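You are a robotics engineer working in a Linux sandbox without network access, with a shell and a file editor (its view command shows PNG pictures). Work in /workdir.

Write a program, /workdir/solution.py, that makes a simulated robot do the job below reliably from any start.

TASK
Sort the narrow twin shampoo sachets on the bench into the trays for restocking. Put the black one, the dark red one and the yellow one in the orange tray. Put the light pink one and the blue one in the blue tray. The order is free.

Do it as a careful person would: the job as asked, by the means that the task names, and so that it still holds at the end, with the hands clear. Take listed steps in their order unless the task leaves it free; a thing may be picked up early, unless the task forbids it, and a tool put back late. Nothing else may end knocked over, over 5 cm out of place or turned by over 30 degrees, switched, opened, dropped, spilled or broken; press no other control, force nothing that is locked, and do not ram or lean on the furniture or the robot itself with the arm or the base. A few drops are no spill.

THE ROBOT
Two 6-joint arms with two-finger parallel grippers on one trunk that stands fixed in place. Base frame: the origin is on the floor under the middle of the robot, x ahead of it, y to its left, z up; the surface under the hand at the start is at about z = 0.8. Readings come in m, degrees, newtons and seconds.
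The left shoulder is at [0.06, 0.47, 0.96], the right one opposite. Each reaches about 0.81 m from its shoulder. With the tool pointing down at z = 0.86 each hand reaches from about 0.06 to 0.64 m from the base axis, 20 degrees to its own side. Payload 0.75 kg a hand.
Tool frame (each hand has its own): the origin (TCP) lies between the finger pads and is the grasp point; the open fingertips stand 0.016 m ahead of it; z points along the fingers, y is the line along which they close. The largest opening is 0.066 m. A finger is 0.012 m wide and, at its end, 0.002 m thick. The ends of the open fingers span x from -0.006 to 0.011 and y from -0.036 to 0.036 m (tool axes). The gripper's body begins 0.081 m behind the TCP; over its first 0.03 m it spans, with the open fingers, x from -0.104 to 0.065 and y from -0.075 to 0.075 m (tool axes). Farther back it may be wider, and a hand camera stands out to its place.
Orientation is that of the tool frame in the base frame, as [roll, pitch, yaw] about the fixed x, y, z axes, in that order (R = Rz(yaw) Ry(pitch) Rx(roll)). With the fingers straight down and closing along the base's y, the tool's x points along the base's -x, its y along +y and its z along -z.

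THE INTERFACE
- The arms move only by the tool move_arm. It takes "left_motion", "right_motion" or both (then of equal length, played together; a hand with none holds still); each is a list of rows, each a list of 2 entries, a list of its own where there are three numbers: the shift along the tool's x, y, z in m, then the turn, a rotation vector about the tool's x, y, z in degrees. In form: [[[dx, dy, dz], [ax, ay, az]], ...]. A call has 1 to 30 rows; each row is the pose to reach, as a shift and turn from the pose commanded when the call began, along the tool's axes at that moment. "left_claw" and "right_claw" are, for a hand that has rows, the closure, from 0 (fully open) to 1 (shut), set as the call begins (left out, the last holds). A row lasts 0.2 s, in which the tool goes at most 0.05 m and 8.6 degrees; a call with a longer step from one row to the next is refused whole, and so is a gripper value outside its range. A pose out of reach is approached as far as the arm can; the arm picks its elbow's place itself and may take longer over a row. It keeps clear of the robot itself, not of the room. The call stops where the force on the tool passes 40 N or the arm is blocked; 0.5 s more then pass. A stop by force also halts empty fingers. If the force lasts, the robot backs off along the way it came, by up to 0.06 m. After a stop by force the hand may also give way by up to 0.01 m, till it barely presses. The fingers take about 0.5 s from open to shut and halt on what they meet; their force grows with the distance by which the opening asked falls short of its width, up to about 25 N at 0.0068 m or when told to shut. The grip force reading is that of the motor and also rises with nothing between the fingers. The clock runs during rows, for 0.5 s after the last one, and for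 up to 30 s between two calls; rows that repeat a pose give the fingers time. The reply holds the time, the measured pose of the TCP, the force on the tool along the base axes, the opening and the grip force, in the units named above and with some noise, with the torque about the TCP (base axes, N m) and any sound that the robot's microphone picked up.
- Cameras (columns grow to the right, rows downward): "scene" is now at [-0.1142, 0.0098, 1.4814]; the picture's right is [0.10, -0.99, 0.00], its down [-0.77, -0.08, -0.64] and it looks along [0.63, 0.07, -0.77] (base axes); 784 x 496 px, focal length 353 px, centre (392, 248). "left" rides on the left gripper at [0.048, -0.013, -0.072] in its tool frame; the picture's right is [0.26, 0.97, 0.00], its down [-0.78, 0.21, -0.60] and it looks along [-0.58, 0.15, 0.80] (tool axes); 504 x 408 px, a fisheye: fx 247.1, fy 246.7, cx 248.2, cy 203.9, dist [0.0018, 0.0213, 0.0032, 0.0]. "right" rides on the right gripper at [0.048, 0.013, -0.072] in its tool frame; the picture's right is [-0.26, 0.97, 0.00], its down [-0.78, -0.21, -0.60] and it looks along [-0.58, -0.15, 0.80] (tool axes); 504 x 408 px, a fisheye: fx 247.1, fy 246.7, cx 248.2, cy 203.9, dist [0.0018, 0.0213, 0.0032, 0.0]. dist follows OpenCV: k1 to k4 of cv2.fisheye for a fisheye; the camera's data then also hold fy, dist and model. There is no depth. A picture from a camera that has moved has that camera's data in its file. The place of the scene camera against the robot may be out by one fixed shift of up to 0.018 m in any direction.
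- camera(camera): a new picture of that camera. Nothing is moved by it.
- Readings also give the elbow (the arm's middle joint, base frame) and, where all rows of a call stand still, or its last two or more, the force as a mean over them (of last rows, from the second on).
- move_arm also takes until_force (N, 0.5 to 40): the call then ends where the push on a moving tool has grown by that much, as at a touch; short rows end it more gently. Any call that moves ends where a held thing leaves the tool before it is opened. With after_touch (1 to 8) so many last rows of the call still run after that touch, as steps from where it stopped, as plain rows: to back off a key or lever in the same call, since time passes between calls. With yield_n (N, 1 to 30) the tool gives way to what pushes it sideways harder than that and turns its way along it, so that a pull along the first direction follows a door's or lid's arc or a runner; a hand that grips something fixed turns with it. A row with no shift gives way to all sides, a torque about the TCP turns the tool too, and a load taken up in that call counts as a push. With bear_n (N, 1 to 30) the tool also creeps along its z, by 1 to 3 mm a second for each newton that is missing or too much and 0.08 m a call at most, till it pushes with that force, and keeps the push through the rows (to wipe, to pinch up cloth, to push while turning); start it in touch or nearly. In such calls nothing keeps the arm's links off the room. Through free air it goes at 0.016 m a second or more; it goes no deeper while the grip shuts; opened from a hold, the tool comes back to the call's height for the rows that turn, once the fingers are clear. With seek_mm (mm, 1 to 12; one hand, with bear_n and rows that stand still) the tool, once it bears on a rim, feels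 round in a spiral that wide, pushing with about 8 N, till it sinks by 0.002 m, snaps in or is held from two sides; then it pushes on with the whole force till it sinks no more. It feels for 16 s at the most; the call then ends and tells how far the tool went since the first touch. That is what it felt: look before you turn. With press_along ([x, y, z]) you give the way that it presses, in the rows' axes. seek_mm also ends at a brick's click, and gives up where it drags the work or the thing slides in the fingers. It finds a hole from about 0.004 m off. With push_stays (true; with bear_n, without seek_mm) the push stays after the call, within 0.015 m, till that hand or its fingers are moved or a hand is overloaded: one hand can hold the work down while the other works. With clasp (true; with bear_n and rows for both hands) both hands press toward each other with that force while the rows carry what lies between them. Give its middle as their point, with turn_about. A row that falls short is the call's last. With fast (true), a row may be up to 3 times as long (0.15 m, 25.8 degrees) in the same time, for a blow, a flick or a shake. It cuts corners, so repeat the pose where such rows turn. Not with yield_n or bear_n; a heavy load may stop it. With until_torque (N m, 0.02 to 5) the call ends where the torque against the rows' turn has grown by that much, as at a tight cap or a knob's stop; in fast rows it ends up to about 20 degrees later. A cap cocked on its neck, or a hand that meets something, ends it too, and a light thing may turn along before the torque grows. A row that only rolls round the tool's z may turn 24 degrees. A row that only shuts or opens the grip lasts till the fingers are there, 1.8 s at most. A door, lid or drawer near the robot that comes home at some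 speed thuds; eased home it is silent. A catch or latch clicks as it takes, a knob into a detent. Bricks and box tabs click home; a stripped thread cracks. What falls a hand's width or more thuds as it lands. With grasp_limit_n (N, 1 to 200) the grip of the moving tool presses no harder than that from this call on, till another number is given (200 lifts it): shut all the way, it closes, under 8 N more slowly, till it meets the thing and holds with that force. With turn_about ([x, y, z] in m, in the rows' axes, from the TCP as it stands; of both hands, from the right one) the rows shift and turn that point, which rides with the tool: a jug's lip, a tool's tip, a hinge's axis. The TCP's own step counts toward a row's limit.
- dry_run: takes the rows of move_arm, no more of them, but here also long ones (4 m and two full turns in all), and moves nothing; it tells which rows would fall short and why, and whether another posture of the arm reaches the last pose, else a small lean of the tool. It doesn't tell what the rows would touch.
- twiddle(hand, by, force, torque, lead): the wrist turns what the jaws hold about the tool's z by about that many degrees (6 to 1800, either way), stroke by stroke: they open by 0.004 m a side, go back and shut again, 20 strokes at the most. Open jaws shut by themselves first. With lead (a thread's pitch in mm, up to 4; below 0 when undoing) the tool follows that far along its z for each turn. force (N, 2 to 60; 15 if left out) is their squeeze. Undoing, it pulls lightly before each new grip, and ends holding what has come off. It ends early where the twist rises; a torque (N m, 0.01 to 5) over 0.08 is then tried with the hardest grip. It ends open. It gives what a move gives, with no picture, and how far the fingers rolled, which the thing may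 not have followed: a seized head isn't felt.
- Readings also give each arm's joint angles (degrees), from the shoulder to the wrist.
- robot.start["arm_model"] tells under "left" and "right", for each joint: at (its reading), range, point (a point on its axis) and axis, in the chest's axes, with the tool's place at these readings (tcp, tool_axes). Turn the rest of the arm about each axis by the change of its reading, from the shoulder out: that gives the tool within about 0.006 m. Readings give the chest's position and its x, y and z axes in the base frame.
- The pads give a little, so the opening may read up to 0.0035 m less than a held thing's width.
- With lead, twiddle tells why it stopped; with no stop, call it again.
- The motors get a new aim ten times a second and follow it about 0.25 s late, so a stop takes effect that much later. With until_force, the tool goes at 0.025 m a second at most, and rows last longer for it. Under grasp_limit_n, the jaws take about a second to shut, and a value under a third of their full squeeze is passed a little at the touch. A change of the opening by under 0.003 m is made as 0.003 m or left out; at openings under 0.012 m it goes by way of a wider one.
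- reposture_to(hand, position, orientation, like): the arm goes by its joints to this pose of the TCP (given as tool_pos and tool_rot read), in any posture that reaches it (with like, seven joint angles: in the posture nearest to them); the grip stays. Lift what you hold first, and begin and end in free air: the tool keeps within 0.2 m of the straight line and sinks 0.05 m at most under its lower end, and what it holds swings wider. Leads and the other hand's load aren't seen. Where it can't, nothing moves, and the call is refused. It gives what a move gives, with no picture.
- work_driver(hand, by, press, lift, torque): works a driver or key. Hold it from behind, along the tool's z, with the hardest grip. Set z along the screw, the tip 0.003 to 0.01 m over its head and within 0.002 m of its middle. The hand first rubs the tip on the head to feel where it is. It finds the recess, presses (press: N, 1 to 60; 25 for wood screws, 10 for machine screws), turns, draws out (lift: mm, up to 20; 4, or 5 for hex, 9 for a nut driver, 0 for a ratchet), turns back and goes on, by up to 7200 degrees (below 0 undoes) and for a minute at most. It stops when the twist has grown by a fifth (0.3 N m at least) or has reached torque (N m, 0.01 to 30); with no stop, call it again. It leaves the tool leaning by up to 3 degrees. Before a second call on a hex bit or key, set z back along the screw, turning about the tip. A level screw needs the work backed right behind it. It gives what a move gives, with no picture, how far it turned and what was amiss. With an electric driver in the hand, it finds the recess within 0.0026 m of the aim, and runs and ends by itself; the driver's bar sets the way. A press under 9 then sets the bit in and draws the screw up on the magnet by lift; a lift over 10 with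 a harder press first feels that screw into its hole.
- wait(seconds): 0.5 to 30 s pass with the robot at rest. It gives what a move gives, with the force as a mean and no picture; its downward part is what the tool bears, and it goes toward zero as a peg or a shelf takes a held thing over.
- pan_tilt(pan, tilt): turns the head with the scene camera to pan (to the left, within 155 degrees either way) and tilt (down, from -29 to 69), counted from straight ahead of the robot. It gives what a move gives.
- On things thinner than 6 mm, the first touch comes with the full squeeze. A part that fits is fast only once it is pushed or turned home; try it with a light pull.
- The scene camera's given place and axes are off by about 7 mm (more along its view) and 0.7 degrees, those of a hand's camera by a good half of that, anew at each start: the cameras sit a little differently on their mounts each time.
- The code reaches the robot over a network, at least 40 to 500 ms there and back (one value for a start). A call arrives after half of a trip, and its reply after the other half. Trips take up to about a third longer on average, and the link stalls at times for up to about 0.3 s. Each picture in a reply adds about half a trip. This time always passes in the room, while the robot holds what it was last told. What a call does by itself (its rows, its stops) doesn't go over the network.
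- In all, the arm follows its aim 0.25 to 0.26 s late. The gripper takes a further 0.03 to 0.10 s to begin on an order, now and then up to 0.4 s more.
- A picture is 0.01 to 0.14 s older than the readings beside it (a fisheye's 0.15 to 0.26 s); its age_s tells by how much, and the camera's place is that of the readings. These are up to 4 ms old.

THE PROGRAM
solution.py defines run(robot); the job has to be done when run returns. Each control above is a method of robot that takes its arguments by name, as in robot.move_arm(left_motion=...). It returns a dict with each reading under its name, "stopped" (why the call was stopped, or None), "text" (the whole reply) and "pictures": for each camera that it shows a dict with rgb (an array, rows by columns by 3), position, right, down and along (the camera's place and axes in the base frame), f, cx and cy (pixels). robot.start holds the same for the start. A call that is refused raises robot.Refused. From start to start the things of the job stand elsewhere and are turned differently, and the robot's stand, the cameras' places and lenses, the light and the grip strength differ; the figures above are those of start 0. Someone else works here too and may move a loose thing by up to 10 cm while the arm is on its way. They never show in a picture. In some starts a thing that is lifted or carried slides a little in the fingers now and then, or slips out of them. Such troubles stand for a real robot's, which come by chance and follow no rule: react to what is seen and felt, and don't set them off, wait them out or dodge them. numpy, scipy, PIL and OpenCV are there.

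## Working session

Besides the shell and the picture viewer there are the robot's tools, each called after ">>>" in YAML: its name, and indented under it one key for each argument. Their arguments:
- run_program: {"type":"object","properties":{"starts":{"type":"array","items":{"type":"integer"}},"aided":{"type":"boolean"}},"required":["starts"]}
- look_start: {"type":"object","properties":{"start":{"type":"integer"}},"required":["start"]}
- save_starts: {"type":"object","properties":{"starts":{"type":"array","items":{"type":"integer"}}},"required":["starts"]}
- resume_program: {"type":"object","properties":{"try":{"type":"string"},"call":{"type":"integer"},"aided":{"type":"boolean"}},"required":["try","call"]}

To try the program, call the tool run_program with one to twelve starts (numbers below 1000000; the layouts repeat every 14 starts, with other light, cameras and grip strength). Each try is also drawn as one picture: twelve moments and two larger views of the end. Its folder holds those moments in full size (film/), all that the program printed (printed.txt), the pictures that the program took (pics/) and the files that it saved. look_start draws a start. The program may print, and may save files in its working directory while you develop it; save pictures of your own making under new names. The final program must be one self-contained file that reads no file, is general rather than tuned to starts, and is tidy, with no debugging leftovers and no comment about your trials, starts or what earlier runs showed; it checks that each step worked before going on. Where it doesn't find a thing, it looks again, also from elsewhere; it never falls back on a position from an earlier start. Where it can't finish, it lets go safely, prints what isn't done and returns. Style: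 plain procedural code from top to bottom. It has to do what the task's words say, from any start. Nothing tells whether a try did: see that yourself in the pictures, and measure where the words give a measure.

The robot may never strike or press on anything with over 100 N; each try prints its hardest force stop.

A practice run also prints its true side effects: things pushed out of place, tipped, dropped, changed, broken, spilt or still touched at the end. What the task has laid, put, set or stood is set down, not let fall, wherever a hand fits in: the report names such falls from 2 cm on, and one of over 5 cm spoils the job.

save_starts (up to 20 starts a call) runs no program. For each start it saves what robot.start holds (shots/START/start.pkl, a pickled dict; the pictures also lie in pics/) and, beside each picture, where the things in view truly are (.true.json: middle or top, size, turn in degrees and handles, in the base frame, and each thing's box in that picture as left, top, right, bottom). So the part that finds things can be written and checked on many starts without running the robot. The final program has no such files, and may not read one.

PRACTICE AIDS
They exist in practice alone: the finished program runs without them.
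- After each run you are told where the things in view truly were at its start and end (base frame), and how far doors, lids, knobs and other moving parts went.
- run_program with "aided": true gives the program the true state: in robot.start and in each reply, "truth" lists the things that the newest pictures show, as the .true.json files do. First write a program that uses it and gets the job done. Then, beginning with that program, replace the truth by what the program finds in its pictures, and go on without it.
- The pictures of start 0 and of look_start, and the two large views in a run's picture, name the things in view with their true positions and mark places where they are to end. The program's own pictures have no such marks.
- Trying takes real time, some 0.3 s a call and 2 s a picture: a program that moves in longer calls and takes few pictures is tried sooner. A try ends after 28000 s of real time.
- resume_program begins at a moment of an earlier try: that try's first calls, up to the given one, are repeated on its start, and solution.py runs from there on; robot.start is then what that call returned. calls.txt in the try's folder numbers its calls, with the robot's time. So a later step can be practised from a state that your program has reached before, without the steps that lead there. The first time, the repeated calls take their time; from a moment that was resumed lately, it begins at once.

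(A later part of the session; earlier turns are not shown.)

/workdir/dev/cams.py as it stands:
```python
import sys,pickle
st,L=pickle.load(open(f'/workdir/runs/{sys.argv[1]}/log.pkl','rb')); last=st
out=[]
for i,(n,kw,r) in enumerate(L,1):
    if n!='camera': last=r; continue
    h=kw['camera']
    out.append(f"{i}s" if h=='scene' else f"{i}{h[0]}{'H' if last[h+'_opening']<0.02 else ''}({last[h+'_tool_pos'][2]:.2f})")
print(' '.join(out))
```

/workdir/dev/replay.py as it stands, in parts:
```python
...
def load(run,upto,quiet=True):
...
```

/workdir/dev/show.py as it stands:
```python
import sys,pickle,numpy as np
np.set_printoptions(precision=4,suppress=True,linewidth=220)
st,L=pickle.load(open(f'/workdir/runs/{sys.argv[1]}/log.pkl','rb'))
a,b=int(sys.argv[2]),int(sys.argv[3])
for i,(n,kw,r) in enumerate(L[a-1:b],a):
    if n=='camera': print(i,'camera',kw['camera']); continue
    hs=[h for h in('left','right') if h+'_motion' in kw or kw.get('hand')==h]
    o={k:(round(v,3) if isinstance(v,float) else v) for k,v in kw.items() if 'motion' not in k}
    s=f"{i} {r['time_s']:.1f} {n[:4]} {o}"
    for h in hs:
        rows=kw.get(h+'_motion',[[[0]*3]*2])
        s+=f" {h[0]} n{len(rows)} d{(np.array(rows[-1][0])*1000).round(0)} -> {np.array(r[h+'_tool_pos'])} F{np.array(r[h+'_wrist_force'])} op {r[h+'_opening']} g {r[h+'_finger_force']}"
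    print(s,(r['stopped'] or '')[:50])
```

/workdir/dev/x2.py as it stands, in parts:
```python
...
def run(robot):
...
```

>>> run_program:
  starts: [19,24]
  aided: true

```text
start 19: the program ran to its end; ended at 967 s after 523 calls; force stops 0; side effects: none; picture: runs/019_start19/film.png
truly, at the start (base frame, m): shampoo twin sachet middle [0.26, -0.115, 0.808], turned -52.0 degrees; softener tray middle [0.585, -0.083, 0.83], turned 21.0 degrees; shampoo twin sachet middle [0.392, 0.137, 0.809], turned -172.0 degrees; orange powder tray middle [0.625, 0.149, 0.83], turned -150.0 degrees; shampoo twin sachet middle [0.258, -0.268, 0.808], turned 81.0 degrees; shampoo twin sachet middle [0.302, 0.076, 0.809], turned -169.0 degrees; shampoo twin sachet middle [0.349, 0.341, 0.808], turned -64.0 degrees; kitchen scale tare button middle [0.514, -0.39, 0.819], slid to -0.0 (shut 0.0, open 0.002); kitchen scale middle [0.6, -0.335, 0.809], turned -90.0 degrees
truly, at the end (base frame, m): shampoo twin sachet middle [0.267, -0.111, 0.805]; softener tray middle [0.585, -0.083, 0.83], turned 21.0 degrees; shampoo twin sachet middle [0.394, 0.134, 0.805]; orange powder tray middle [0.625, 0.149, 0.83], turned -150.0 degrees; shampoo twin sachet middle [0.267, -0.281, 0.805]; shampoo twin sachet middle [0.302, 0.064, 0.805]; shampoo twin sachet middle [0.359, 0.323, 0.805]; left bench drawer middle [0.407, 0.263, 0.664], slid to 0.0 (shut 0.0, open 0.33); kitchen scale tare button middle [0.514, -0.39, 0.819], slid to -0.0 (shut 0.0, open 0.002)
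truly, parts that move: kitchen scale tare button slides from 0 (shut) to 2 (open) mm: -0 at the start, -0 to -0 on the way, -0 at the end; middle bench drawer slides from 0 (shut) to 330 (open) mm: -0 at the start, -0 to -0 on the way, -0 at the end; left bench drawer slides from 0 (shut) to 330 (open) mm: 0 at the start, 0 to 0 on the way, 0 at the end
ay': [0.653, 0.153, 30.017], 'blue tray': [0.609, -0.086, 20.649], 'yellow': [0.362, 0.349, 26.795], 'light pink': [0.26, -0.273, 170.863], 'dark red': [0.41, 0.138, 124.929], 'black': [0.315, 0.066, 113.974], 'blue': [0.275, -0.113, 32.609]} {}
    tilt [ 0.  -0.1 -0.2  0.2  0.   0.1] 0.94
  light pink: at the touch z 0.8158, off 0.0010 0.0053, tilt [-0.   0.4]
    pinch plain 6.4/1.8 1.6/13.5 1.6/13.4 1.6/13.0 1.6/13.4 1.6/13.0
RES light pink plain lifted 0.0013/12.9 36/48x122/125 top 141 z 128 | away 0.0013/12.0 36/49x124/125 top 185 z 169 | after 47/49x131/133 top 10 z 5 off 16
    tilt [-0.2  0.3  1.7  0.  -0.  -0.1] 0.95
  light pink: at the touch z 0.8160, off -0.0007 0.0043, tilt [0.1 0.7]
    pinch early 5.8/0.3 1.3/16.8 1.3/16.8 1.3/17.7 1.3/16.6 1.3/17.5
RES light pink early lifted 0.0013/17.4 33/48x124/129 top 142 z 132 | away 0.0016/17.6 35/49x115/132 top 196 z 169 | after 47/48x132/132 top 11 z 5 off 13
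    tilt [ 0.  -0.3  1.   0.1  0.   0. ] 0.96
  light pink: at the touch z 0.8159, off -0.0014 0.0035, tilt [-0.2  0.4]
    pinch short 6.1/1.1 1.3/14.0 1.3/14.1 1.3/14.0 1.3/14.0 1.3/13.4
RES light pink short lifted 0.0013/13.5 33/49x123/130 top 140 z 130 | away 0.0013/13.7 34/49x121/130 top 202 z 174 | after 46/48x132/132 top 11 z 5 off 16
survey 0 {'orange tray': [0.653, 0.153, 29.974], 'blue tray': [0.609, -0.086, 20.663], 'yellow': [0.362, 0.349, 26.916], 'dark red': [0.41, 0.138, 124.892], 'black': [0.315, 0.067, 113.895], 'blue': [0.275, -0.113, 32.587], 'light pink': [0.273, -0.287, 175.855]} {}
    tilt [-0.4 -0.4  1.3  0.3 -0.1  0.3] 0.97
  yellow: at the touch z 0.8170, off 0.0026 -0.0031, tilt [-1.3  1.1]
    pinch plain 5.8/2.8 5.8/2.8 5.8/2.5
RES yellow plain lifted 0.0026/4.6 40/48x120/130 top 156 z 138 | away 0.0019/3.0 36/36x89/111 top 191 z 163 | after 47/47x132/132 top 13 z 5 off 5
    tilt [ 0.  -0.1  1.5  0.3 -0.1  0.3] 0.96
  yellow: at the touch z 0.8171, off 0.0047 -0.0053, tilt [-1.2  1. ]
    pinch early 6.4/1.6 1.9/13.7 1.9/13.5 1.9/13.4 1.9/14.0 1.9/14.0
RES yellow early lifted 0.0019/14.3 29/47x113/132 top 152 z 139 | away 0.0016/13.7 47/49x85/106 top 183 z 159 | after 47/48x132/132 top 12 z 5 off 6
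    tilt [-0.   0.   1.3  0.3 -0.1  0.2] 0.97
  yellow: at the touch z 0.8169, off 0.0018 -0.0063, tilt [-1.2  1. ]
    pinch short 6.4/2.2 6.4/2.1 6.4/1.9
RES yellow short lifted 0.0019/16.9 15/35x99/121 top 154 z 136 | away 0.0019/16.8 38/46x79/90 top 182 z 161 | after 47/48x132/132 top 12 z 5 off 21
real 2155 cpu 53

start 24: the program ran to its end; ended at 870 s after 512 calls; force stops 0; side effects: none; picture: runs/019_start24/film.png
truly, at the start (base frame, m): shampoo twin sachet middle [0.333, 0.027, 0.808], turned -168.0 degrees; softener tray middle [0.588, -0.067, 0.83], turned -14.0 degrees; shampoo twin sachet middle [0.325, 0.34, 0.809], turned -49.0 degrees; orange powder tray middle [0.639, 0.179, 0.83], turned -116.0 degrees; shampoo twin sachet middle [0.385, -0.279, 0.808], turned 19.0 degrees; shampoo twin sachet middle [0.429, 0.16, 0.809], turned -157.0 degrees; shampoo twin sachet middle [0.486, 0.443, 0.808], turned 55.0 degrees; kitchen scale tare button middle [0.514, -0.34, 0.819], slid to -0.0 (shut 0.0, open 0.002)
truly, at the end (base frame, m): shampoo twin sachet middle [0.336, 0.023, 0.805]; softener tray middle [0.588, -0.067, 0.83], turned -14.0 degrees; shampoo twin sachet middle [0.312, 0.325, 0.805]; orange powder tray middle [0.639, 0.179, 0.83], turned -116.0 degrees; shampoo twin sachet middle [0.383, -0.272, 0.805]; shampoo twin sachet middle [0.451, 0.165, 0.805]; shampoo twin sachet middle [0.486, 0.445, 0.806]
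truly, parts that move: kitchen scale tare button slides from 0 (shut) to 2 (open) mm: -0 at the start, -0 to -0 on the way, -0 at the end; right bench drawer slides from 0 (shut) to 330 (open) mm: 0 at the start, 0 to 0 on the way, 0 at the end
11.4 35/42x105/119 top 194 z 166 | after 47/48x131/132 top 11 z 5 off 5
survey 0 {'orange tray': [0.649, 0.196, 244.666], 'blue tray': [0.602, -0.053, 166.521], 'yellow': [0.486, 0.459, 147.713], 'light pink': [0.396, -0.266, 110.52], 'dark red': [0.313, 0.337, 20.774], 'black': [0.458, 0.18, 125.336], 'blue': [0.343, 0.033, 121.712]} {}
    tilt [ 1.8  0.5  0.7 -0.1 -0.  -0. ] 0.93
  light pink: at the touch z 0.8173, off -0.0009 0.0069, tilt [ 1.8 -0.5]
    pinch plain 5.6/2.1 5.6/2.1 5.6/1.8
RES light pink plain lifted 0.0056/1.8 24/48x127/128 top 152 z 136 | away 0.0025/3.2 25/49x127/129 top 204 z 181 | after 46/48x132/132 top 12 z 5 off 23
    tilt [ 0.5  0.5 -0.   0.   0.1 -0.2] 0.94
  light pink: at the touch z 0.8166, off 0.0021 -0.0014, tilt [ 2.5 -0.3]
    pinch early 5.6/2.1 2.5/2.9 2.5/3.6
RES light pink early lifted 0.0025/3.0 18/46x125/126 top 156 z 139 | away 0.0025/3.2 2/46x130/132 top 198 z 180 | after 46/47x132/132 top 13 z 5 off 12
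    tilt [ 0.1  0.3 -0.6 -0.   0.1 -0. ] 0.95
  light pink: at the touch z 0.8168, off 0.0046 -0.0039, tilt [ 2.8 -0.1]
    pinch short 5.9/0.5 2.5/3.5 2.5/3.4
RES light pink short lifted 0.0025/3.3 24/41x122/131 top 157 z 141 | away 0.0028/4.1 15/40x126/132 top 205 z 178 | after 46/47x132/132 top 13 z 5 off 7
survey 0 {'orange tray': [0.649, 0.196, 244.579], 'blue tray': [0.602, -0.053, 166.529], 'yellow': [0.486, 0.459, 147.754], 'dark red': [0.313, 0.337, 20.776], 'black': [0.458, 0.18, 125.198], 'blue': [0.343, 0.033, 121.666], 'light pink': [0.395, -0.262, 112.349]} {}
    tilt [ 0.2  0.   0.9  0.1 -0.   0.3] 0.98
  yellow: at the touch z 0.8163, off 0.0033 0.0016, tilt [0.2 2.3]
    pinch plain 6.5/1.6 6.5/2.3 6.5/2.5
RES yellow plain lifted 0.0019/11.6 30/38x126/128 top 157 z 140 | away 0.0019/11.5 26/27x117/132 top 202 z 172 | after 47/47x132/132 top 15 z 6 off 2
    tilt [ 0.2 -0.1  0.3  0.2 -0.1  0.3] 0.98
  yellow: at the touch z 0.8163, off 0.0041 0.0008, tilt [0.4 2.2]
    pinch early 5.9/0.3 2.5/3.2 2.5/3.5
RES yellow early lifted 0.0025/3.2 30/31x127/128 top 160 z 142 | away 0.0028/3.5 28/30x125/134 top 216 z 174 | after 47/47x132/132 top 15 z 6 off 5
    tilt [-0.1  0.1  1.2  0.3 -0.1  0.4] 0.98
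  yellow: at the touch z 0.8162, off 0.0040 -0.0001, tilt [0.3 2.3]
    pinch short 6.2/0.1 1.9/13.1 1.9/12.5 1.9/12.4 1.9/12.8 1.9/12.1
RES yellow short lifted 0.0019/12.4 29/30x121/131 top 157 z 142 | away 0.0019/12.4 10/30x115/129 top 193 z 168 | after 48/48x131/132 top 15 z 6 off 2
real 2011 cpu 53
```

```bash
cd /workdir; for r in 019_start19 019_start24; do grep -h "RES\|pinch\|STOP" runs/$r/printed.txt | cut -c1-190 | awk '/pinch/{$1="";$2="";q=$0;next} /STOP/{s=s"!";next} {print $0,"  <<",q,s; s=""}' | sed 's/RES //; s/top [0-9]* z [0-9]* |/|/g'; echo; done
```

```text
black plain lifted 0.0019/15.0 4/29x129/133 | away 0.0013/13.4 20/33x115/125 | after 43/44x142/143 top 12 z 4 off 9   <<   6.1/0.4 1.9/15.9 1.9/16.0 1.9/15.1 1.9/15.6 1.9/15.4 
black early lifted 0.0058/1.7 21/23x139/143 | away 0.0019/3.6 15/19x137/144 | after 43/43x142/142 top 12 z 4 off 7   <<   6.1/0.3 5.8/1.0 5.8/1.9 !
black short lifted 0.0019/15.0 14/19x122/131 | away 0.0019/14.8 3/35x109/115 | after 43/43x142/143 top 12 z 5 off 12   <<   6.4/1.9 1.9/15.3 1.9/15.0 1.9/15.1 1.9/14.6 1.9/14.5 
dark red plain lifted 0.0019/17.1 17/23x139/140 | away 0.0019/17.1 35/55x61/93 | after 47/47x143/144 top 12 z 5 off 18   <<   6.1/1.5 1.9/16.6 1.9/16.9 1.9/16.7 1.9/16.5 1.9/16.7 
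dark red early lifted 0.0019/16.4 19/26x131/132 | away 0.0019/16.7 7/65x84/109 | after 47/47x142/143 top 11 z 5 off 8   <<   6.1/1.4 1.9/16.3 1.9/16.2 1.9/16.2 1.9/16.4 1.9/17.0 
dark red short lifted 0.0019/14.3 37/41x116/130 | away 0.0019/14.7 34/41x117/121 | after 47/49x142/143 top 11 z 5 off 4   <<   6.4/0.2 1.9/14.8 1.9/14.4 1.9/14.8 1.9/15.0 1.9/14.6 
blue plain lifted 0.0019/3.2 27/34x129/130 | away 0.0019/4.0 27/32x129/131 | after 48/48x133/133 top 11 z 4 off 11   <<   5.4/0.1 1.9/3.4 1.9/3.5 
blue early lifted 0.0019/16.8 25/33x128/130 | away 0.0019/16.8 22/37x124/126 | after 47/47x133/133 top 12 z 5 off 7   <<   6.1/0.4 1.9/16.5 1.9/16.7 1.9/16.5 1.9/16.6 1.9/16.1 
blue short lifted 0.0019/16.2 25/28x130/132 | away 0.0019/16.6 25/34x128/130 | after 48/48x132/133 top 12 z 5 off 8   <<   6.1/0.0 1.9/16.5 1.9/16.4 1.9/16.4 1.9/16.3 1.9/16.4 
light pink plain lifted 0.0013/12.9 36/48x122/125 | away 0.0013/12.0 36/49x124/125 | after 47/49x131/133 top 10 z 5 off 16   <<   6.4/1.8 1.6/13.5 1.6/13.4 1.6/13.0 1.6/13.4 1.6/13.0 
light pink early lifted 0.0013/17.4 33/48x124/129 | away 0.0016/17.6 35/49x115/132 | after 47/48x132/132 top 11 z 5 off 13   <<   5.8/0.3 1.3/16.8 1.3/16.8 1.3/17.7 1.3/16.6 1.3/17.5 
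light pink short lifted 0.0013/13.5 33/49x123/130 | away 0.0013/13.7 34/49x121/130 | after 46/48x132/132 top 11 z 5 off 16   <<   6.1/1.1 1.3/14.0 1.3/14.1 1.3/14.0 1.3/14.0 1.3/13.4 
yellow plain lifted 0.0026/4.6 40/48x120/130 | away 0.0019/3.0 36/36x89/111 | after 47/47x132/132 top 13 z 5 off 5   <<   5.8/2.8 5.8/2.8 5.8/2.5 
yellow early lifted 0.0019/14.3 29/47x113/132 | away 0.0016/13.7 47/49x85/106 | after 47/48x132/132 top 12 z 5 off 6   <<   6.4/1.6 1.9/13.7 1.9/13.5 1.9/13.4 1.9/14.0 1.9/14.0 
yellow short lifted 0.0019/16.9 15/35x99/121 | away 0.0019/16.8 38/46x79/90 | after 47/48x132/132 top 12 z 5 off 21   <<   6.4/2.2 6.4/2.1 6.4/1.9 

black plain lifted 0.0025/3.4 26/29x130/138 | away 0.0022/2.4 19/26x106/110 | after 43/44x142/142 top 12 z 5 off 22   <<   5.6/2.2 5.3/2.5 3.7/0.8 
black early lifted 0.0019/12.5 21/22x118/133 | away 0.0019/1.8 15/25x140/144 | after 42/43x142/142 top 12 z 5 off 45   <<   6.2/1.8 1.9/13.1 1.9/12.6 1.9/12.4 1.9/12.4 1.9/12.2 !!!
black short lifted 0.0025/3.1 18/21x140/143 | away 0.0025/3.5 16/28x136/143 | after 43/43x142/142 top 12 z 5 off 23   <<   5.9/0.9 2.8/3.7 2.8/3.9 
dark red plain lifted 0.0015/2.3 35/42x129/142 | away 0.0019/3.0 27/31x133/141 | after 47/48x143/144 top 13 z 5 off 3   <<   5.3/1.1 1.5/2.0 1.5/2.3 
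dark red early lifted 0.0022/3.6 35/44x132/140 | away 0.0022/2.2 13/21x106/118 | after 48/48x141/141 top 13 z 5 off 5   <<   9.0/0.1 1.9/22.3 2.5/2.9 
dark red short lifted 0.0019/12.1 29/40x137/138 | away 0.0019/11.4 15/24x113/128 | after 48/48x142/142 top 13 z 5 off 20   <<   6.2/0.2 1.9/11.9 1.9/11.6 1.9/11.9 1.9/11.9 1.9/11.9 
blue plain lifted 0.0019/12.6 7/40x107/123 | away 0.0019/12.3 25/42x95/124 | after 47/48x132/132 top 10 z 5 off 5   <<   6.2/1.4 1.9/12.3 1.9/12.2 1.9/12.8 1.9/11.9 1.9/12.8 
blue early lifted 0.0019/11.0 38/48x113/131 | away 0.0019/10.4 20/48x108/129 | after 47/48x131/132 top 10 z 5 off 17   <<   6.2/0.9 1.9/10.6 1.9/11.3 1.9/10.9 1.9/10.6 1.9/11.1 
blue short lifted 0.0019/11.8 37/48x119/127 | away 0.0019/11.4 35/42x105/119 | after 47/48x131/132 top 11 z 5 off 5   <<   6.2/0.6 1.9/11.9 1.9/11.7 1.9/11.7 1.9/11.7 1.9/12.1 
light pink plain lifted 0.0056/1.8 24/48x127/128 | away 0.0025/3.2 25/49x127/129 | after 46/48x132/132 top 12 z 5 off 23   <<   5.6/2.1 5.6/2.1 5.6/1.8 
light pink early lifted 0.0025/3.0 18/46x125/126 | away 0.0025/3.2 2/46x130/132 | after 46/47x132/132 top 13 z 5 off 12   <<   5.6/2.1 2.5/2.9 2.5/3.6 
light pink short lifted 0.0025/3.3 24/41x122/131 | away 0.0028/4.1 15/40x126/132 | after 46/47x132/132 top 13 z 5 off 7   <<   5.9/0.5 2.5/3.5 2.5/3.4 
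yellow plain lifted 0.0019/11.6 30/38x126/128 | away 0.0019/11.5 26/27x117/132 | after 47/47x132/132 top 15 z 6 off 2   <<   6.5/1.6 6.5/2.3 6.5/2.5 
yellow early lifted 0.0025/3.2 30/31x127/128 | away 0.0028/3.5 28/30x125/134 | after 47/47x132/132 top 15 z 6 off 5   <<   5.9/0.3 2.5/3.2 2.5/3.5 
yellow short lifted 0.0019/12.4 29/30x121/131 | away 0.0019/12.4 10/30x115/129 | after 48/48x131/132 top 15 z 6 off 2   <<   6.2/0.1 1.9/13.1 1.9/12.5 1.9/12.4 1.9/12.8 1.9/12.1 
```

View /workdir/runs/017_start31/film.png

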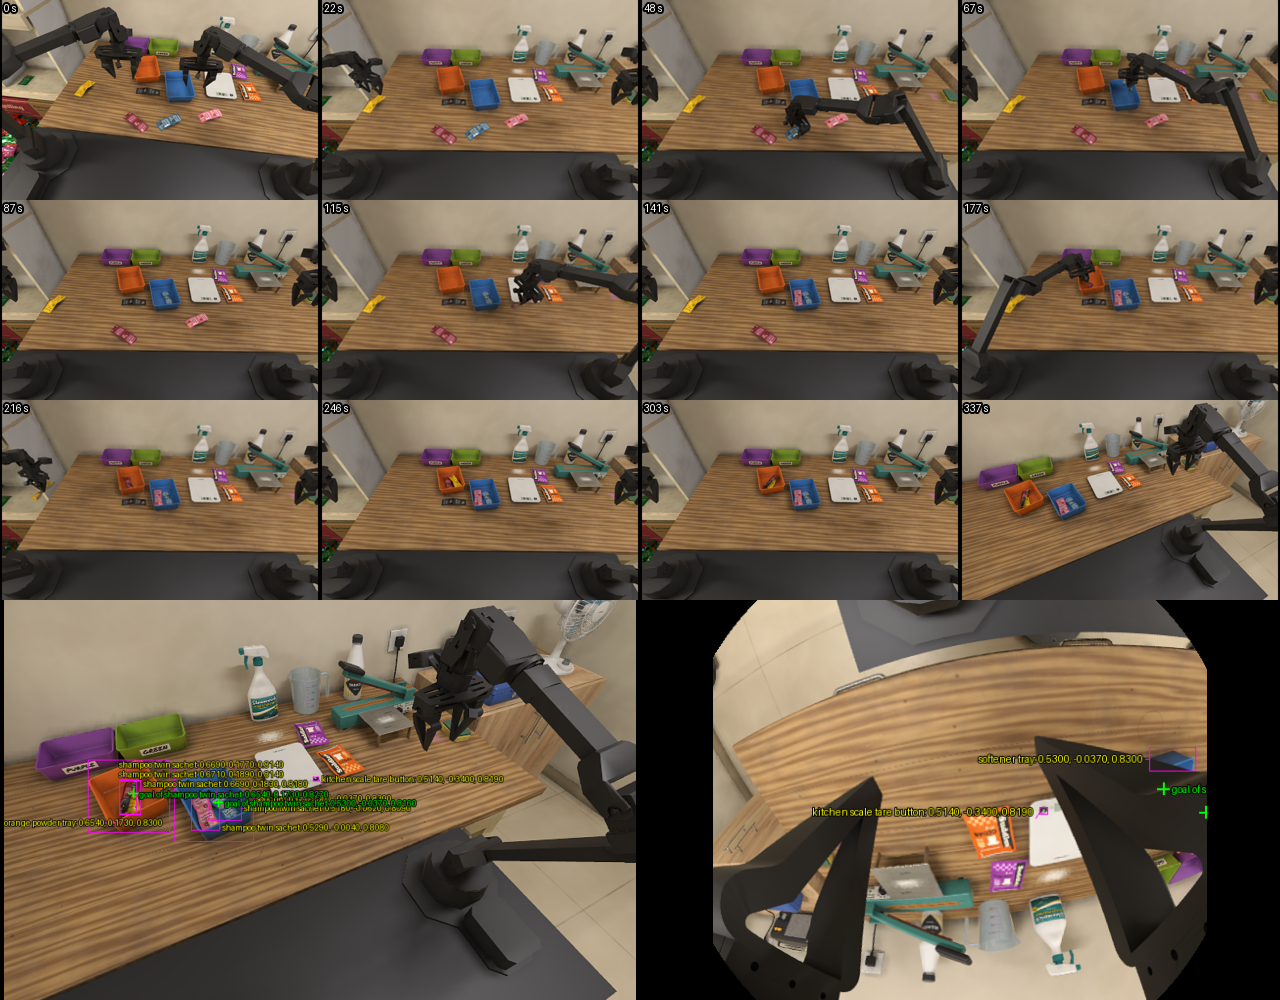

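```bash
cd /workdir/dev; python cams.py 017_start31 2>/dev/null | head -3; python show.py 017_start31 178 215 | cut -c1-190; python show.py 017_start32 60 95 | cut -c1-190;  grep -n STOP ../runs/017_start32/printed.txt | cut -c1-140
```

```text
1l(1.10) 2r(1.05) 6s 8l(0.94) 11l(0.85) 16s 18r(0.93) 21r(0.94) 24r(0.86) 26r(0.84) 32r(0.81) 38rH(0.97) 41rH(0.92) 55r(0.97) 58s 61r(0.94) 63r(0.86) 65r(0.85) 71r(0.82) 78rH(0.97) 80rH(0.92) 91r(0.97) 94s 96l(0.93) 99l(0.86) 101l(0.85) 107l(0.82) 114lH(0.96) 116lH(0.92) 127l(0.96) 130s 132l(0.94) 135l(0.85) 136l(0.85) 142l(0.82) 150lH(0.96) 152lH(0.92) 164l(0.96) 167s 169l(0.94) 171l(0.86) 173l(0.84) 181l(0.82) 187lH(0.96) 190lH(0.92) 202l(0.96) 205s 207s 209s 211l(1.08) 214r(1.08)
178 264.1 move {'bear_n': 4, 'press_along': [-0.013885646469804723, 0.010943949523253074, 0.9998436971801882]} l n5 d[0 0 0] -> [0.4988 0.1149 0.8186] F[ 7.  -6.2  3.7] op 0.0655 g 0.1 
179 265.7 move {'bear_n': 4, 'press_along': [-0.026110035627819658, 0.02494551498716864, 0.9993477809659352]} l n5 d[0 0 0] -> [0.4998 0.1149 0.8167] F[ 8.7 -8.8 13.4] op 0.0659 g 1.6 
180 267.3 move {'bear_n': 4, 'press_along': [-0.0313509131822333, 0.03020901534850543, 0.9990518182928823]} l n5 d[0 0 0] -> [0.4997 0.1149 0.8167] F[-4.7  2.8  7.8] op 0.0659 g 1.2 
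181 camera left
182 268.7 move {} l n2 d[-0. -0. -4.] -> [0.4996 0.1149 0.8167] F[ 2.8 -3.1  5.9] op 0.0658 g 1.0 
183 270.8 move {'left_claw': 0.952} l n1 d[0 0 0] -> [0.4982 0.1147 0.8175] F[-19.6  14.6   2.2] op 0.0043 g 2.1 
184 273.1 move {} l n6 d[  -4.   -1. -133.] -> [0.4948 0.1184 0.9267] F[ 28.6 -24.3   3.4] op 0.0034 g 2.3 
185 274.1 move {} l n2 d[ -0.   0. -23.] -> [0.4954 0.1183 0.9496] F[ 22.3 -17.8   2. ] op 0.0034 g 2.9 
186 278.1 move {} l n14 d[-56. -58.  -7.] -> [0.5519 0.1751 0.9601] F[12.9 -9.1 -3.2] op 0.0027 g 2.2 
187 camera left
188 280.6 move {} l n5 d[-56. -36.  76.] -> [0.6392 0.1437 0.942 ] F[-26.1  14.6  -4.2] op 0.002 g 29.1 
189 282.1 move {} l n2 d[ 9.  8. 18.] -> [0.6401 0.1443 0.9206] F[-21.9  12.4  -1.5] op 0.0042 g 1.4 
190 camera left
191 284.7 move {} l n6 d[21. 16. 35.] -> [0.6366 0.1456 0.8781] F[-28.8  16.5  -2. ] op 0.0031 g 2.4 
192 286.3 move {} l n5 d[ 8.  5. 30.] -> [0.6399 0.142  0.8506] F[ 2.5 -0.1  5.7] op 0.0032 g 2.4 
193 288.1 move {'left_claw': 0.485} l n1 d[0 0 0] -> [0.6397 0.1416 0.8504] F[-4.2  1.2 -1. ] op 0.0342 g 0.0 
194 289.1 move {} l n2 d[0 0 0] -> [0.6397 0.1416 0.8505] F[-2.7  0.2 -0.4] op 0.0342 g 0.0 
195 290.5 move {} l n4 d[-11.   4. -18.] -> [0.6395 0.1516 0.8473] F[ 22.2 -13.1  -3.3] op 0.0342 g 0.0 
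196 291.9 move {} l n4 d[ -9.  -6. -20.] -> [0.639  0.1531 0.8599] F[ 20.9 -12.2  -3.6] op 0.0342 g 0.0 
197 293.0 move {} l n3 d[-5. -4. -8.] -> [0.6422 0.1541 0.869 ] F[ 19.  -10.4  -4.1] op 0.0342 g 0.0 
198 294.0 move {'left_claw': 0.212} l n1 d[0 0 0] -> [0.642  0.1536 0.8694] F[15.3 -8.9 -4.8] op 0.0522 g 0.1 
199 295.2 move {} l n3 d[-18. -15. -46.] -> [0.643  0.1523 0.9243] F[ 21.7 -13.1  -1.1] op 0.0522 g 0.0 
200 296.2 move {'left_claw': 0.0} l n1 d[0 0 0] -> [0.643  0.1525 0.9229] F[ 29.4 -17.4   1.5] op 0.0659 g 0.0 
201 297.8 move {} l n5 d[ 57.  24. -79.] -> [0.5543 0.1776 0.9635] F[ 20.2 -11.5  -0.7] op 0.0659 g 0.1 
202 camera left
203 302.2 move {} l n17 d[ 157.  298. -334.] -> [0.2141 0.4727 1.128 ] F[ 3.3 -1.4 -6.5] op 0.0659 g 0.0 
204 303.3 pan_ {'pan': 0, 'tilt': 48} 
205 camera scene
206 308.2 pan_ {'pan': 25, 'tilt': 48} 
207 camera scene
208 313.8 pan_ {'pan': -25, 'tilt': 48} 
209 camera scene
210 320.9 move {} l n13 d[-176. -309.   49.] -> [0.391  0.1673 1.0827] F[-15.2  15.5 -11.9] op 0.0659 g 0.1 
211 camera left
212 327.0 move {} l n13 d[171. 304. -39.] -> [0.2232 0.4664 1.1299] F[10.  -1.9  7.7] op 0.0659 g 0.0 
213 330.4 move {} r n14 d[-177.  308.   61.] -> [ 0.391  -0.1663  1.0776] F[-16.1 -14.5 -11.3] op 0.0659 g 0.1 
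214 camera right
215 337.0 move {} r n13 d[ 170. -306.  -43.] -> [ 0.2236 -0.4684  1.1301] F[8.9 2.9 6.4] op 0.0659 g 0.1 
60 92.8 move {} r n2 d[-16.  -3.  -0.] -> [ 0.436  -0.161   0.8405] F[-16.2 -14.5   0.1] op 0.066 g 0.0 
61 94.0 move {} r n3 d[-2. -0. 14.] -> [ 0.4378 -0.1576  0.8289] F[-4.2 -3.6  4.5] op 0.066 g 0.0 
62 95.6 move {'bear_n': 4, 'press_along': [0.0018451126298222422, 0.002376215954922626, 0.9999954745683195]} r n5 d[0 0 0] -> [ 0.4397 -0.1558  0.817 ] F[ 2.8  1.1 10.1] op 0.066 g 0.2 
63 97.3 move {'bear_n': 4, 'press_along': [0.005304990761223711, 0.0076124145715443505, 0.9999569531821928]} r n5 d[0 0 0] -> [ 0.4398 -0.1558  0.817 ] F[ 7.1  3.9 10. ] op 0.066 g 0.1 
64 camera right
65 98.9 move {} r n2 d[-0.  0. -5.] -> [ 0.4397 -0.1558  0.817 ] F[7.6 6.1 4.5] op 0.0658 g 0.1 
66 100.8 move {'right_claw': 0.952} r n1 d[0 0 0] -> [ 0.4378 -0.1565  0.817 ] F[0.8 0.  8. ] op 0.0018 g 32.6 
67 103.2 move {} r n6 d[  -0.    3. -133.] -> [ 0.4351 -0.1574  0.9298] F[ 2.3  1.  -6.4] op 0.0018 g 31.9 
68 104.8 move {} r n2 d[ -0.  -1. -20.] -> [ 0.4373 -0.1562  0.9506] F[ 6.2  4.4 -5.2] op 0.0037 g 0.0 
69 105.7 move {'right_claw': 1} r n1 d[0 0 0] -> [ 0.4374 -0.1561  0.951 ] F[ 5.8  4.7 -5.9] op 0.0018 g 33.6 
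70 108.2 move {} r n9 d[  99. -141.  -14.] -> [ 0.5719 -0.2601  0.9681] F[6.1 3.1 0.1] op 0.0018 g 33.1 
71 camera right
72 110.5 move {} r n6 d[-82. -34.  85.] -> [ 0.6769 -0.216   0.9345] F[-22.9  -9.9  -2.3] op 0.0018 g 33.2 
73 111.5 move {} r n2 d[ 5.  8. 12.] -> [ 0.6772 -0.2103  0.9266] F[5.5 1.5 6.1] op 0.0015 g 32.7 
74 camera right
75 112.9 move {} r n2 d[ 3. -6.  0.] -> [ 0.6772 -0.2143  0.9212] F[-31.8 -12.7  -4.2] op 0.0015 g 33.0 
76 114.0 move {} r n2 d[ 0. -3.  1.] -> [ 0.681  -0.2162  0.9228] F[-5.4 -1.7  3. ] op 0.0018 g 32.8 
77 116.0 move {} r n7 d[30. 16. 40.] -> [ 0.6757 -0.218   0.8698] F[-34.2 -13.   -1.6] op 0.0018 g 33.1 
78 117.6 move {} r n5 d[ 9.  4. 27.] -> [ 0.6792 -0.2187  0.847 ] F[2.8 1.2 5.2] op 0.0018 g 33.0 
79 118.8 move {} r n2 d[2. 3. 5.] -> [ 0.677  -0.2206  0.8361] F[-25.4  -9.9   1.3] op 0.0018 g 32.9 
80 119.8 move {} r n2 d[-5.  1. -4.] -> [ 0.6769 -0.2178  0.8365] F[-10.2  -4.5   2. ] op 0.0018 g 33.3 
81 120.8 move {'right_claw': 0.485} r n1 d[0 0 0] -> [ 0.6769 -0.2171  0.8366] F[-5.4 -2.8  1.9] op 0.0338 g 0.0 
82 121.9 move {} r n2 d[0 0 0] -> [ 0.677  -0.217   0.8365] F[-4.6 -2.1  2.1] op 0.0338 g 0.1 
83 123.3 move {} r n4 d[-12.   3. -25.] -> [ 0.6697 -0.2107  0.838 ] F[24.2  9.3 -6.8] op 0.0338 g 0.3 
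84 124.8 move {} r n4 d[-10.  -6. -22.] -> [ 0.6694 -0.2099  0.8613] F[-4.2 -0.4 -9.2] op 0.0338 g 0.0 
85 125.8 move {'right_claw': 0.212} r n1 d[0 0 0] -> [ 0.6707 -0.2091  0.8676] F[-26.7 -10.8  -3. ] op 0.0517 g 0.1 stopped in row 1 (right hand): the force on the to
86 126.7 move {'right_claw': 0.212} r n1 d[0 0 0] -> [ 0.6708 -0.2091  0.868 ] F[-24.8 -11.9  -3.4] op 0.0517 g 0.0 
87 127.9 move {} r n3 d[-21. -13. -49.] -> [ 0.6713 -0.2092  0.903 ] F[33.6 15.7 -0.4] op 0.0517 g 0.0 
88 128.9 move {} r n2 d[ -9.  -7. -16.] -> [ 0.6711 -0.2093  0.9196] F[ 5.3  2.  -7.6] op 0.0517 g 0.3 
89 130.0 move {'right_claw': 0.0} r n1 d[0 0 0] -> [ 0.6711 -0.2095  0.921 ] F[20.7  9.3 -2.2] op 0.0658 g 0.0 
90 131.6 move {} r n5 d[ 64.  29. -91.] -> [ 0.5778 -0.2579  0.9678] F[18.4  7.6 -1.2] op 0.0658 g 0.1 
91 camera right
92 135.9 move {} r n16 d[ 308.   82. -312.] -> [ 0.2152 -0.4719  1.133 ] F[ 4.8  1.5 -0.5] op 0.0658 g 0.0 
93 137.0 pan_ {'pan': 0, 'tilt': 48} 
94 camera scene
95 146.0 move {} l n15 d[-280. -218.  196.] -> [0.4998 0.2572 0.9343] F[-18.1  10.4  -4.1] op 0.066 g 0.2 
5:   STOP 27 stopped in row 1 (right hand): the held thing left the tool; the commanded pose is now the measured one
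10:   STOP 41 stopped in row 1 (right hand): the force on the tool passed its limit at 40 N (the readings are from after the stop); the comm
11:   STOP 43 stopped in row 3 (right hand): the force on the tool passed its limit at 40 N (the readings are from after the stop); the comm
12:   STOP 44 stopped in row 3 (right hand): the force on the tool passed its limit at 40 N (the readings are from after the stop); the comm
23:   STOP 85 stopped in row 1 (right hand): the force on the tool passed its limit at 40 N (the readings are from after the stop); the comm
29:   STOP 107 stopped in row 1 (left hand): the held thing left the tool; the commanded pose is now the measured one
```

```bash
cd /workdir/dev; python show.py 017_start32 147 168 | cut -c1-170;  python show.py 017_start32 36 46 | cut -c1-170; python cams.py 017_start32
```

```text
147 222.8 move {} l n6 d[ -14.    1. -133.] -> [ 0.2462 -0.0443  0.924 ] F[ 0.2 -2.3 -7.5] op 0.002 g 32.0 
148 224.5 move {} l n2 d[ -3.  -0. -26.] -> [ 0.2463 -0.0451  0.9515] F[  4.8 -14.7  -3.4] op 0.003 g 2.4 
149 227.4 move {} l n10 d[-248.   76.   22.] -> [0.4865 0.0522 0.9615] F[ 13.6 -16.6   1.8] op 0.003 g 3.1 
150 camera left
151 234.9 move {} l n30 d[-34. -49.  83.] -> [ 0.5597 -0.0008  0.9388] F[-22.4  20.3  -3.1] op 0.003 g 3.0 
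152 236.0 move {} l n2 d[-6. -8. 16.] -> [ 0.5632 -0.0007  0.9197] F[-21.6  22.2  -2.8] op 0.003 g 2.4 
153 camera left
154 238.3 move {} l n6 d[-21. -24.  33.] -> [0.5623 0.0003 0.8763] F[-12.1  13.9   1.1] op 0.0032 g 3.1 
155 240.1 move {} l n6 d[-12. -13.  27.] -> [ 0.5631 -0.0006  0.8481] F[ 5.4 -4.8  5.6] op 0.0032 g 2.9 
156 241.2 move {} l n2 d[-3. -3.  2.] -> [0.5618 0.0011 0.8414] F[-2.3  3.7  3.5] op 0.0032 g 2.8 
157 242.2 move {'left_claw': 0.485} l n1 d[0 0 0] -> [0.5617 0.0012 0.8411] F[-7.6  8.6  2.9] op 0.0343 g 0.0 
158 243.2 move {} l n2 d[0 0 0] -> [0.5617 0.0012 0.8407] F[-7.8  8.5  2.7] op 0.0343 g 0.1 
159 244.7 move {} l n4 d[ 16.   4. -21.] -> [0.5624 0.0093 0.8433] F[-9.8  8.2 -5.2] op 0.0343 g 0.0 
160 246.1 move {} l n4 d[ 12.  10. -17.] -> [0.567  0.0086 0.8579] F[ 20.8 -21.1  -4.2] op 0.0343 g 0.1 
161 247.1 move {} l n2 d[ 3.  3. -7.] -> [0.5683 0.0099 0.8664] F[ 20.3 -18.4  -4.6] op 0.0343 g 0.2 
162 248.2 move {'left_claw': 0.212} l n1 d[0 0 0] -> [0.5683 0.01   0.8666] F[ 27.7 -26.5  -2.2] op 0.0522 g 0.0 
163 249.4 move {} l n3 d[ 19.  23. -44.] -> [0.568  0.007  0.9208] F[ 25.2 -25.3   0.2] op 0.0522 g 0.1 
164 250.7 move {'left_claw': 0.0} l n1 d[0 0 0] -> [0.5682 0.0069 0.9213] F[ 22.2 -23.9  -0.7] op 0.066 g 0.0 
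165 257.3 move {} l n30 d[-42. -30. -86.] -> [0.4884 0.0522 0.96  ] F[ 17.1 -17.7  -1.5] op 0.066 g 0.1 
166 camera left
167 262.2 move {} l n19 d[  33.  367. -373.] -> [0.2147 0.473  1.1283] F[ 2.6 -2.6 -9.4] op 0.066 g 0.0 
168 263.3 pan_ {'pan': 0, 'tilt': 48} 
36 56.6 move {} r n6 d[ 3. -2. 32.] -> [ 0.6206 -0.2019  0.8391] F[-24.4 -11.3   1.3] op 0.0032 g 2.2 
37 57.6 move {'right_claw': 0.485} r n1 d[0 0 0] -> [ 0.6211 -0.2021  0.8388] F[-25.7 -12.4   1.7] op 0.0343 g 0.0 
38 58.6 move {} r n2 d[0 0 0] -> [ 0.6212 -0.202   0.8387] F[-24.1 -11.6   1.4] op 0.0343 g 0.1 
39 60.1 move {} r n4 d[ -1.  -3. -22.] -> [ 0.6176 -0.2045  0.8381] F[12.9  6.1 -5.3] op 0.0343 g 0.2 
40 61.5 move {} r n4 d[ -4.  -4. -22.] -> [ 0.6179 -0.2065  0.8555] F[ 9.7  4.9 -7. ] op 0.0343 g 0.0 
41 62.7 move {'right_claw': 0.212} r n1 d[0 0 0] -> [ 0.6183 -0.2059  0.8583] F[-4.9 -1.4 -0.9] op 0.0522 g 0.1 stopped in row 1 (right hand): the force on the to
42 63.5 move {'right_claw': 0.212} r n1 d[0 0 0] -> [ 0.6184 -0.2059  0.8583] F[-5.2 -2.1 -0.8] op 0.0522 g 0.1 
43 64.7 move {} r n4 d[-25.  -9. -57.] -> [ 0.6226 -0.204   0.8747] F[-32.  -14.8  -2.8] op 0.0522 g 0.1 stopped in row 3 (right hand): the force on the to
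44 66.0 move {} r n3 d[-20.  -7. -41.] -> [ 0.6284 -0.2002  0.8887] F[-1.8  0.4  3.1] op 0.0522 g 0.0 stopped in row 3 (right hand): the force on the to
45 67.2 move {} r n3 d[-12.  -4. -29.] -> [ 0.628  -0.2002  0.8887] F[ 8.   2.3 -7.2] op 0.0522 g 0.1 
46 68.5 move {'right_claw': 0.0} r n1 d[0 0 0] -> [ 0.6289 -0.199   0.8931] F[19.7  8.  -2.9] op 0.066 g 0.0 
1l(1.05) 2r(1.05) 6s 8r(0.94) 11r(0.85) 17r(0.86) 19r(0.85) 25r(0.82) 32rH(0.96) 34rH(0.92) 50r(0.96) 53s 55r(0.94) 57r(0.86) 59r(0.84) 64r(0.82) 71rH(0.97) 74rH(0.93) 91r(0.97) 94s 96l(0.93) 98l(0.86) 100l(0.84) 105l(0.82) 113lH(0.96) 115lH(0.92) 129l(0.96) 132s 134l(0.94) 136l(0.86) 138l(0.85) 144l(0.82) 150lH(0.96) 153lH(0.92) 166l(0.96) 169s 172l(0.94) 175l(0.86) 177l(0.85) 184l(0.82) 191lH(0.96) 193lH(0.92) 202l(0.96) 205s
```

```bash
cd /workdir/dev; cat > t31.py <<'E'
import sys,pickle,glob,numpy as np
for pre in sys.argv[1:]:
  for f in sorted(glob.glob(f'/workdir/runs/{pre}*/log.pkl')):
    st,L=pickle.load(open(f,'rb')); run=f.split('/')[-2]; out=[]; pitch=None
    for i,(n,kw,r) in enumerate(L):
        if n!='move_arm': continue
        h='left' if 'left_motion' in kw else 'right'
        if 'press_along' in kw: pitch=np.degrees(np.arccos(min(1,kw['press_along'][2]))); k=i+1
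        if pitch is not None and r[h+'_tool_pos'][2]>0.85:
            out.append(f"{k}{h[0]}:{pitch:.0f}"+('' if r[h+'_opening']<0.02 else 'x')); pitch=None
    print(run,int(run.split('start')[1])%14,' '.join(out))
E
python t31.py 009 010 012 016 017
```

```text
009_start1 1 22r:1 62r:0x 75r:10 98r:0x 108r:1 152l:1 190l:0 234l:0
009_start2 2 21l:0 59l:1 102r:1 139r:0 186r:0 214l:1
009_start6 6 18l:1 55l:0 93l:0 134r:1 171r:1
009_start7 7 26r:1 61r:1x 75r:1 111r:1 149l:0 177r:2 215l:11 242r:0
010_start12 12 19r:0 54r:0 87l:0 125l:1 158l:0 191r:1
010_start13 13 20r:1 62r:1 96l:0 131l:1 167l:1
010_start17 3 21l:1 59r:1 100r:1 137l:2 170l:0x 188l:3
010_start18 4 18r:1 53r:0 99l:1
010_start19 5 18r:1 52r:0 91l:1 123l:0 158l:1
010_start22 8 20r:0 56r:0 94l:1 128l:0 156l:0 204l:1 236l:0
010_start23 9 20l:1 59l:1 92l:0 130r:1 164r:1 205l:1x 215l:1x 225l:1x 250l:1x 264l:1x 274l:0x 299l:1x 309l:1x 319l:1x 348l:1x 358l:1x 368l:0x 393l:1x 404l:0x 414l:1x
010_start24 10 17l:0 51l:0 79l:0 116r:1 149r:0 183l:0
012_start13 13 17r:1 56l:0 91l:1 128r:0 165l:1
012_start16 2 16l:0 52l:0 94r:0 129r:1 166l:41
012_start18 4 18r:1 56r:1 93l:0 126l:0 163l:0
012_start20 6 18l:1 54l:0 87l:1 123r:1 157r:0
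012_start21 7 25r:0 64r:1 99r:1 131r:31 166l:10 192r:0 233r:1
012_start22 8 20r:1 52r:0 88l:2 121l:0 155l:0
012_start23 9 22l:1 56l:1 93l:0 126r:0 163r:0
012_start25 11 17l:0 51l:0 84l:0 119r:0 153r:30
016_start13 13 17r:1 54r:1 99l:1 135l:1 173l:1
016_start16 2 16l:0 53l:0 91r:0 129r:1 166l:41x 176l:40x 187l:41x 205r:0 234l:3 271l:1
016_start18 4 18r:1 53r:0 102l:10 143l:3 181l:0
016_start20 6 17l:0 55l:1 91l:0 129r:1 164r:1
016_start21 7 17r:1 53r:1 90r:1 129r:41 170l:11
016_start22 8 20r:0 56r:0 99l:2 141l:0 177l:0 216l:0
017_start28 0 19l:1 57l:1 95l:1 136r:1 173r:1
017_start29 1 21r:0 59r:0 97l:1 137l:1 175l:0
017_start30 2 20l:0 56l:0 93r:1 132r:1 171l:40x 182l:41x 193l:40x 211r:0 239l:2 261l:2 289l:0 309l:0
017_start31 3 31r:0 70r:1 106l:1 141l:0 180l:2
017_start32 4 24r:0 63r:1 104l:0 143l:0 183l:1
017_start33 5 18r:1 63r:0 116l:1 152l:0 187l:0
017_start34 6 21l:0 57l:1 93l:0 129r:1 166r:2
```

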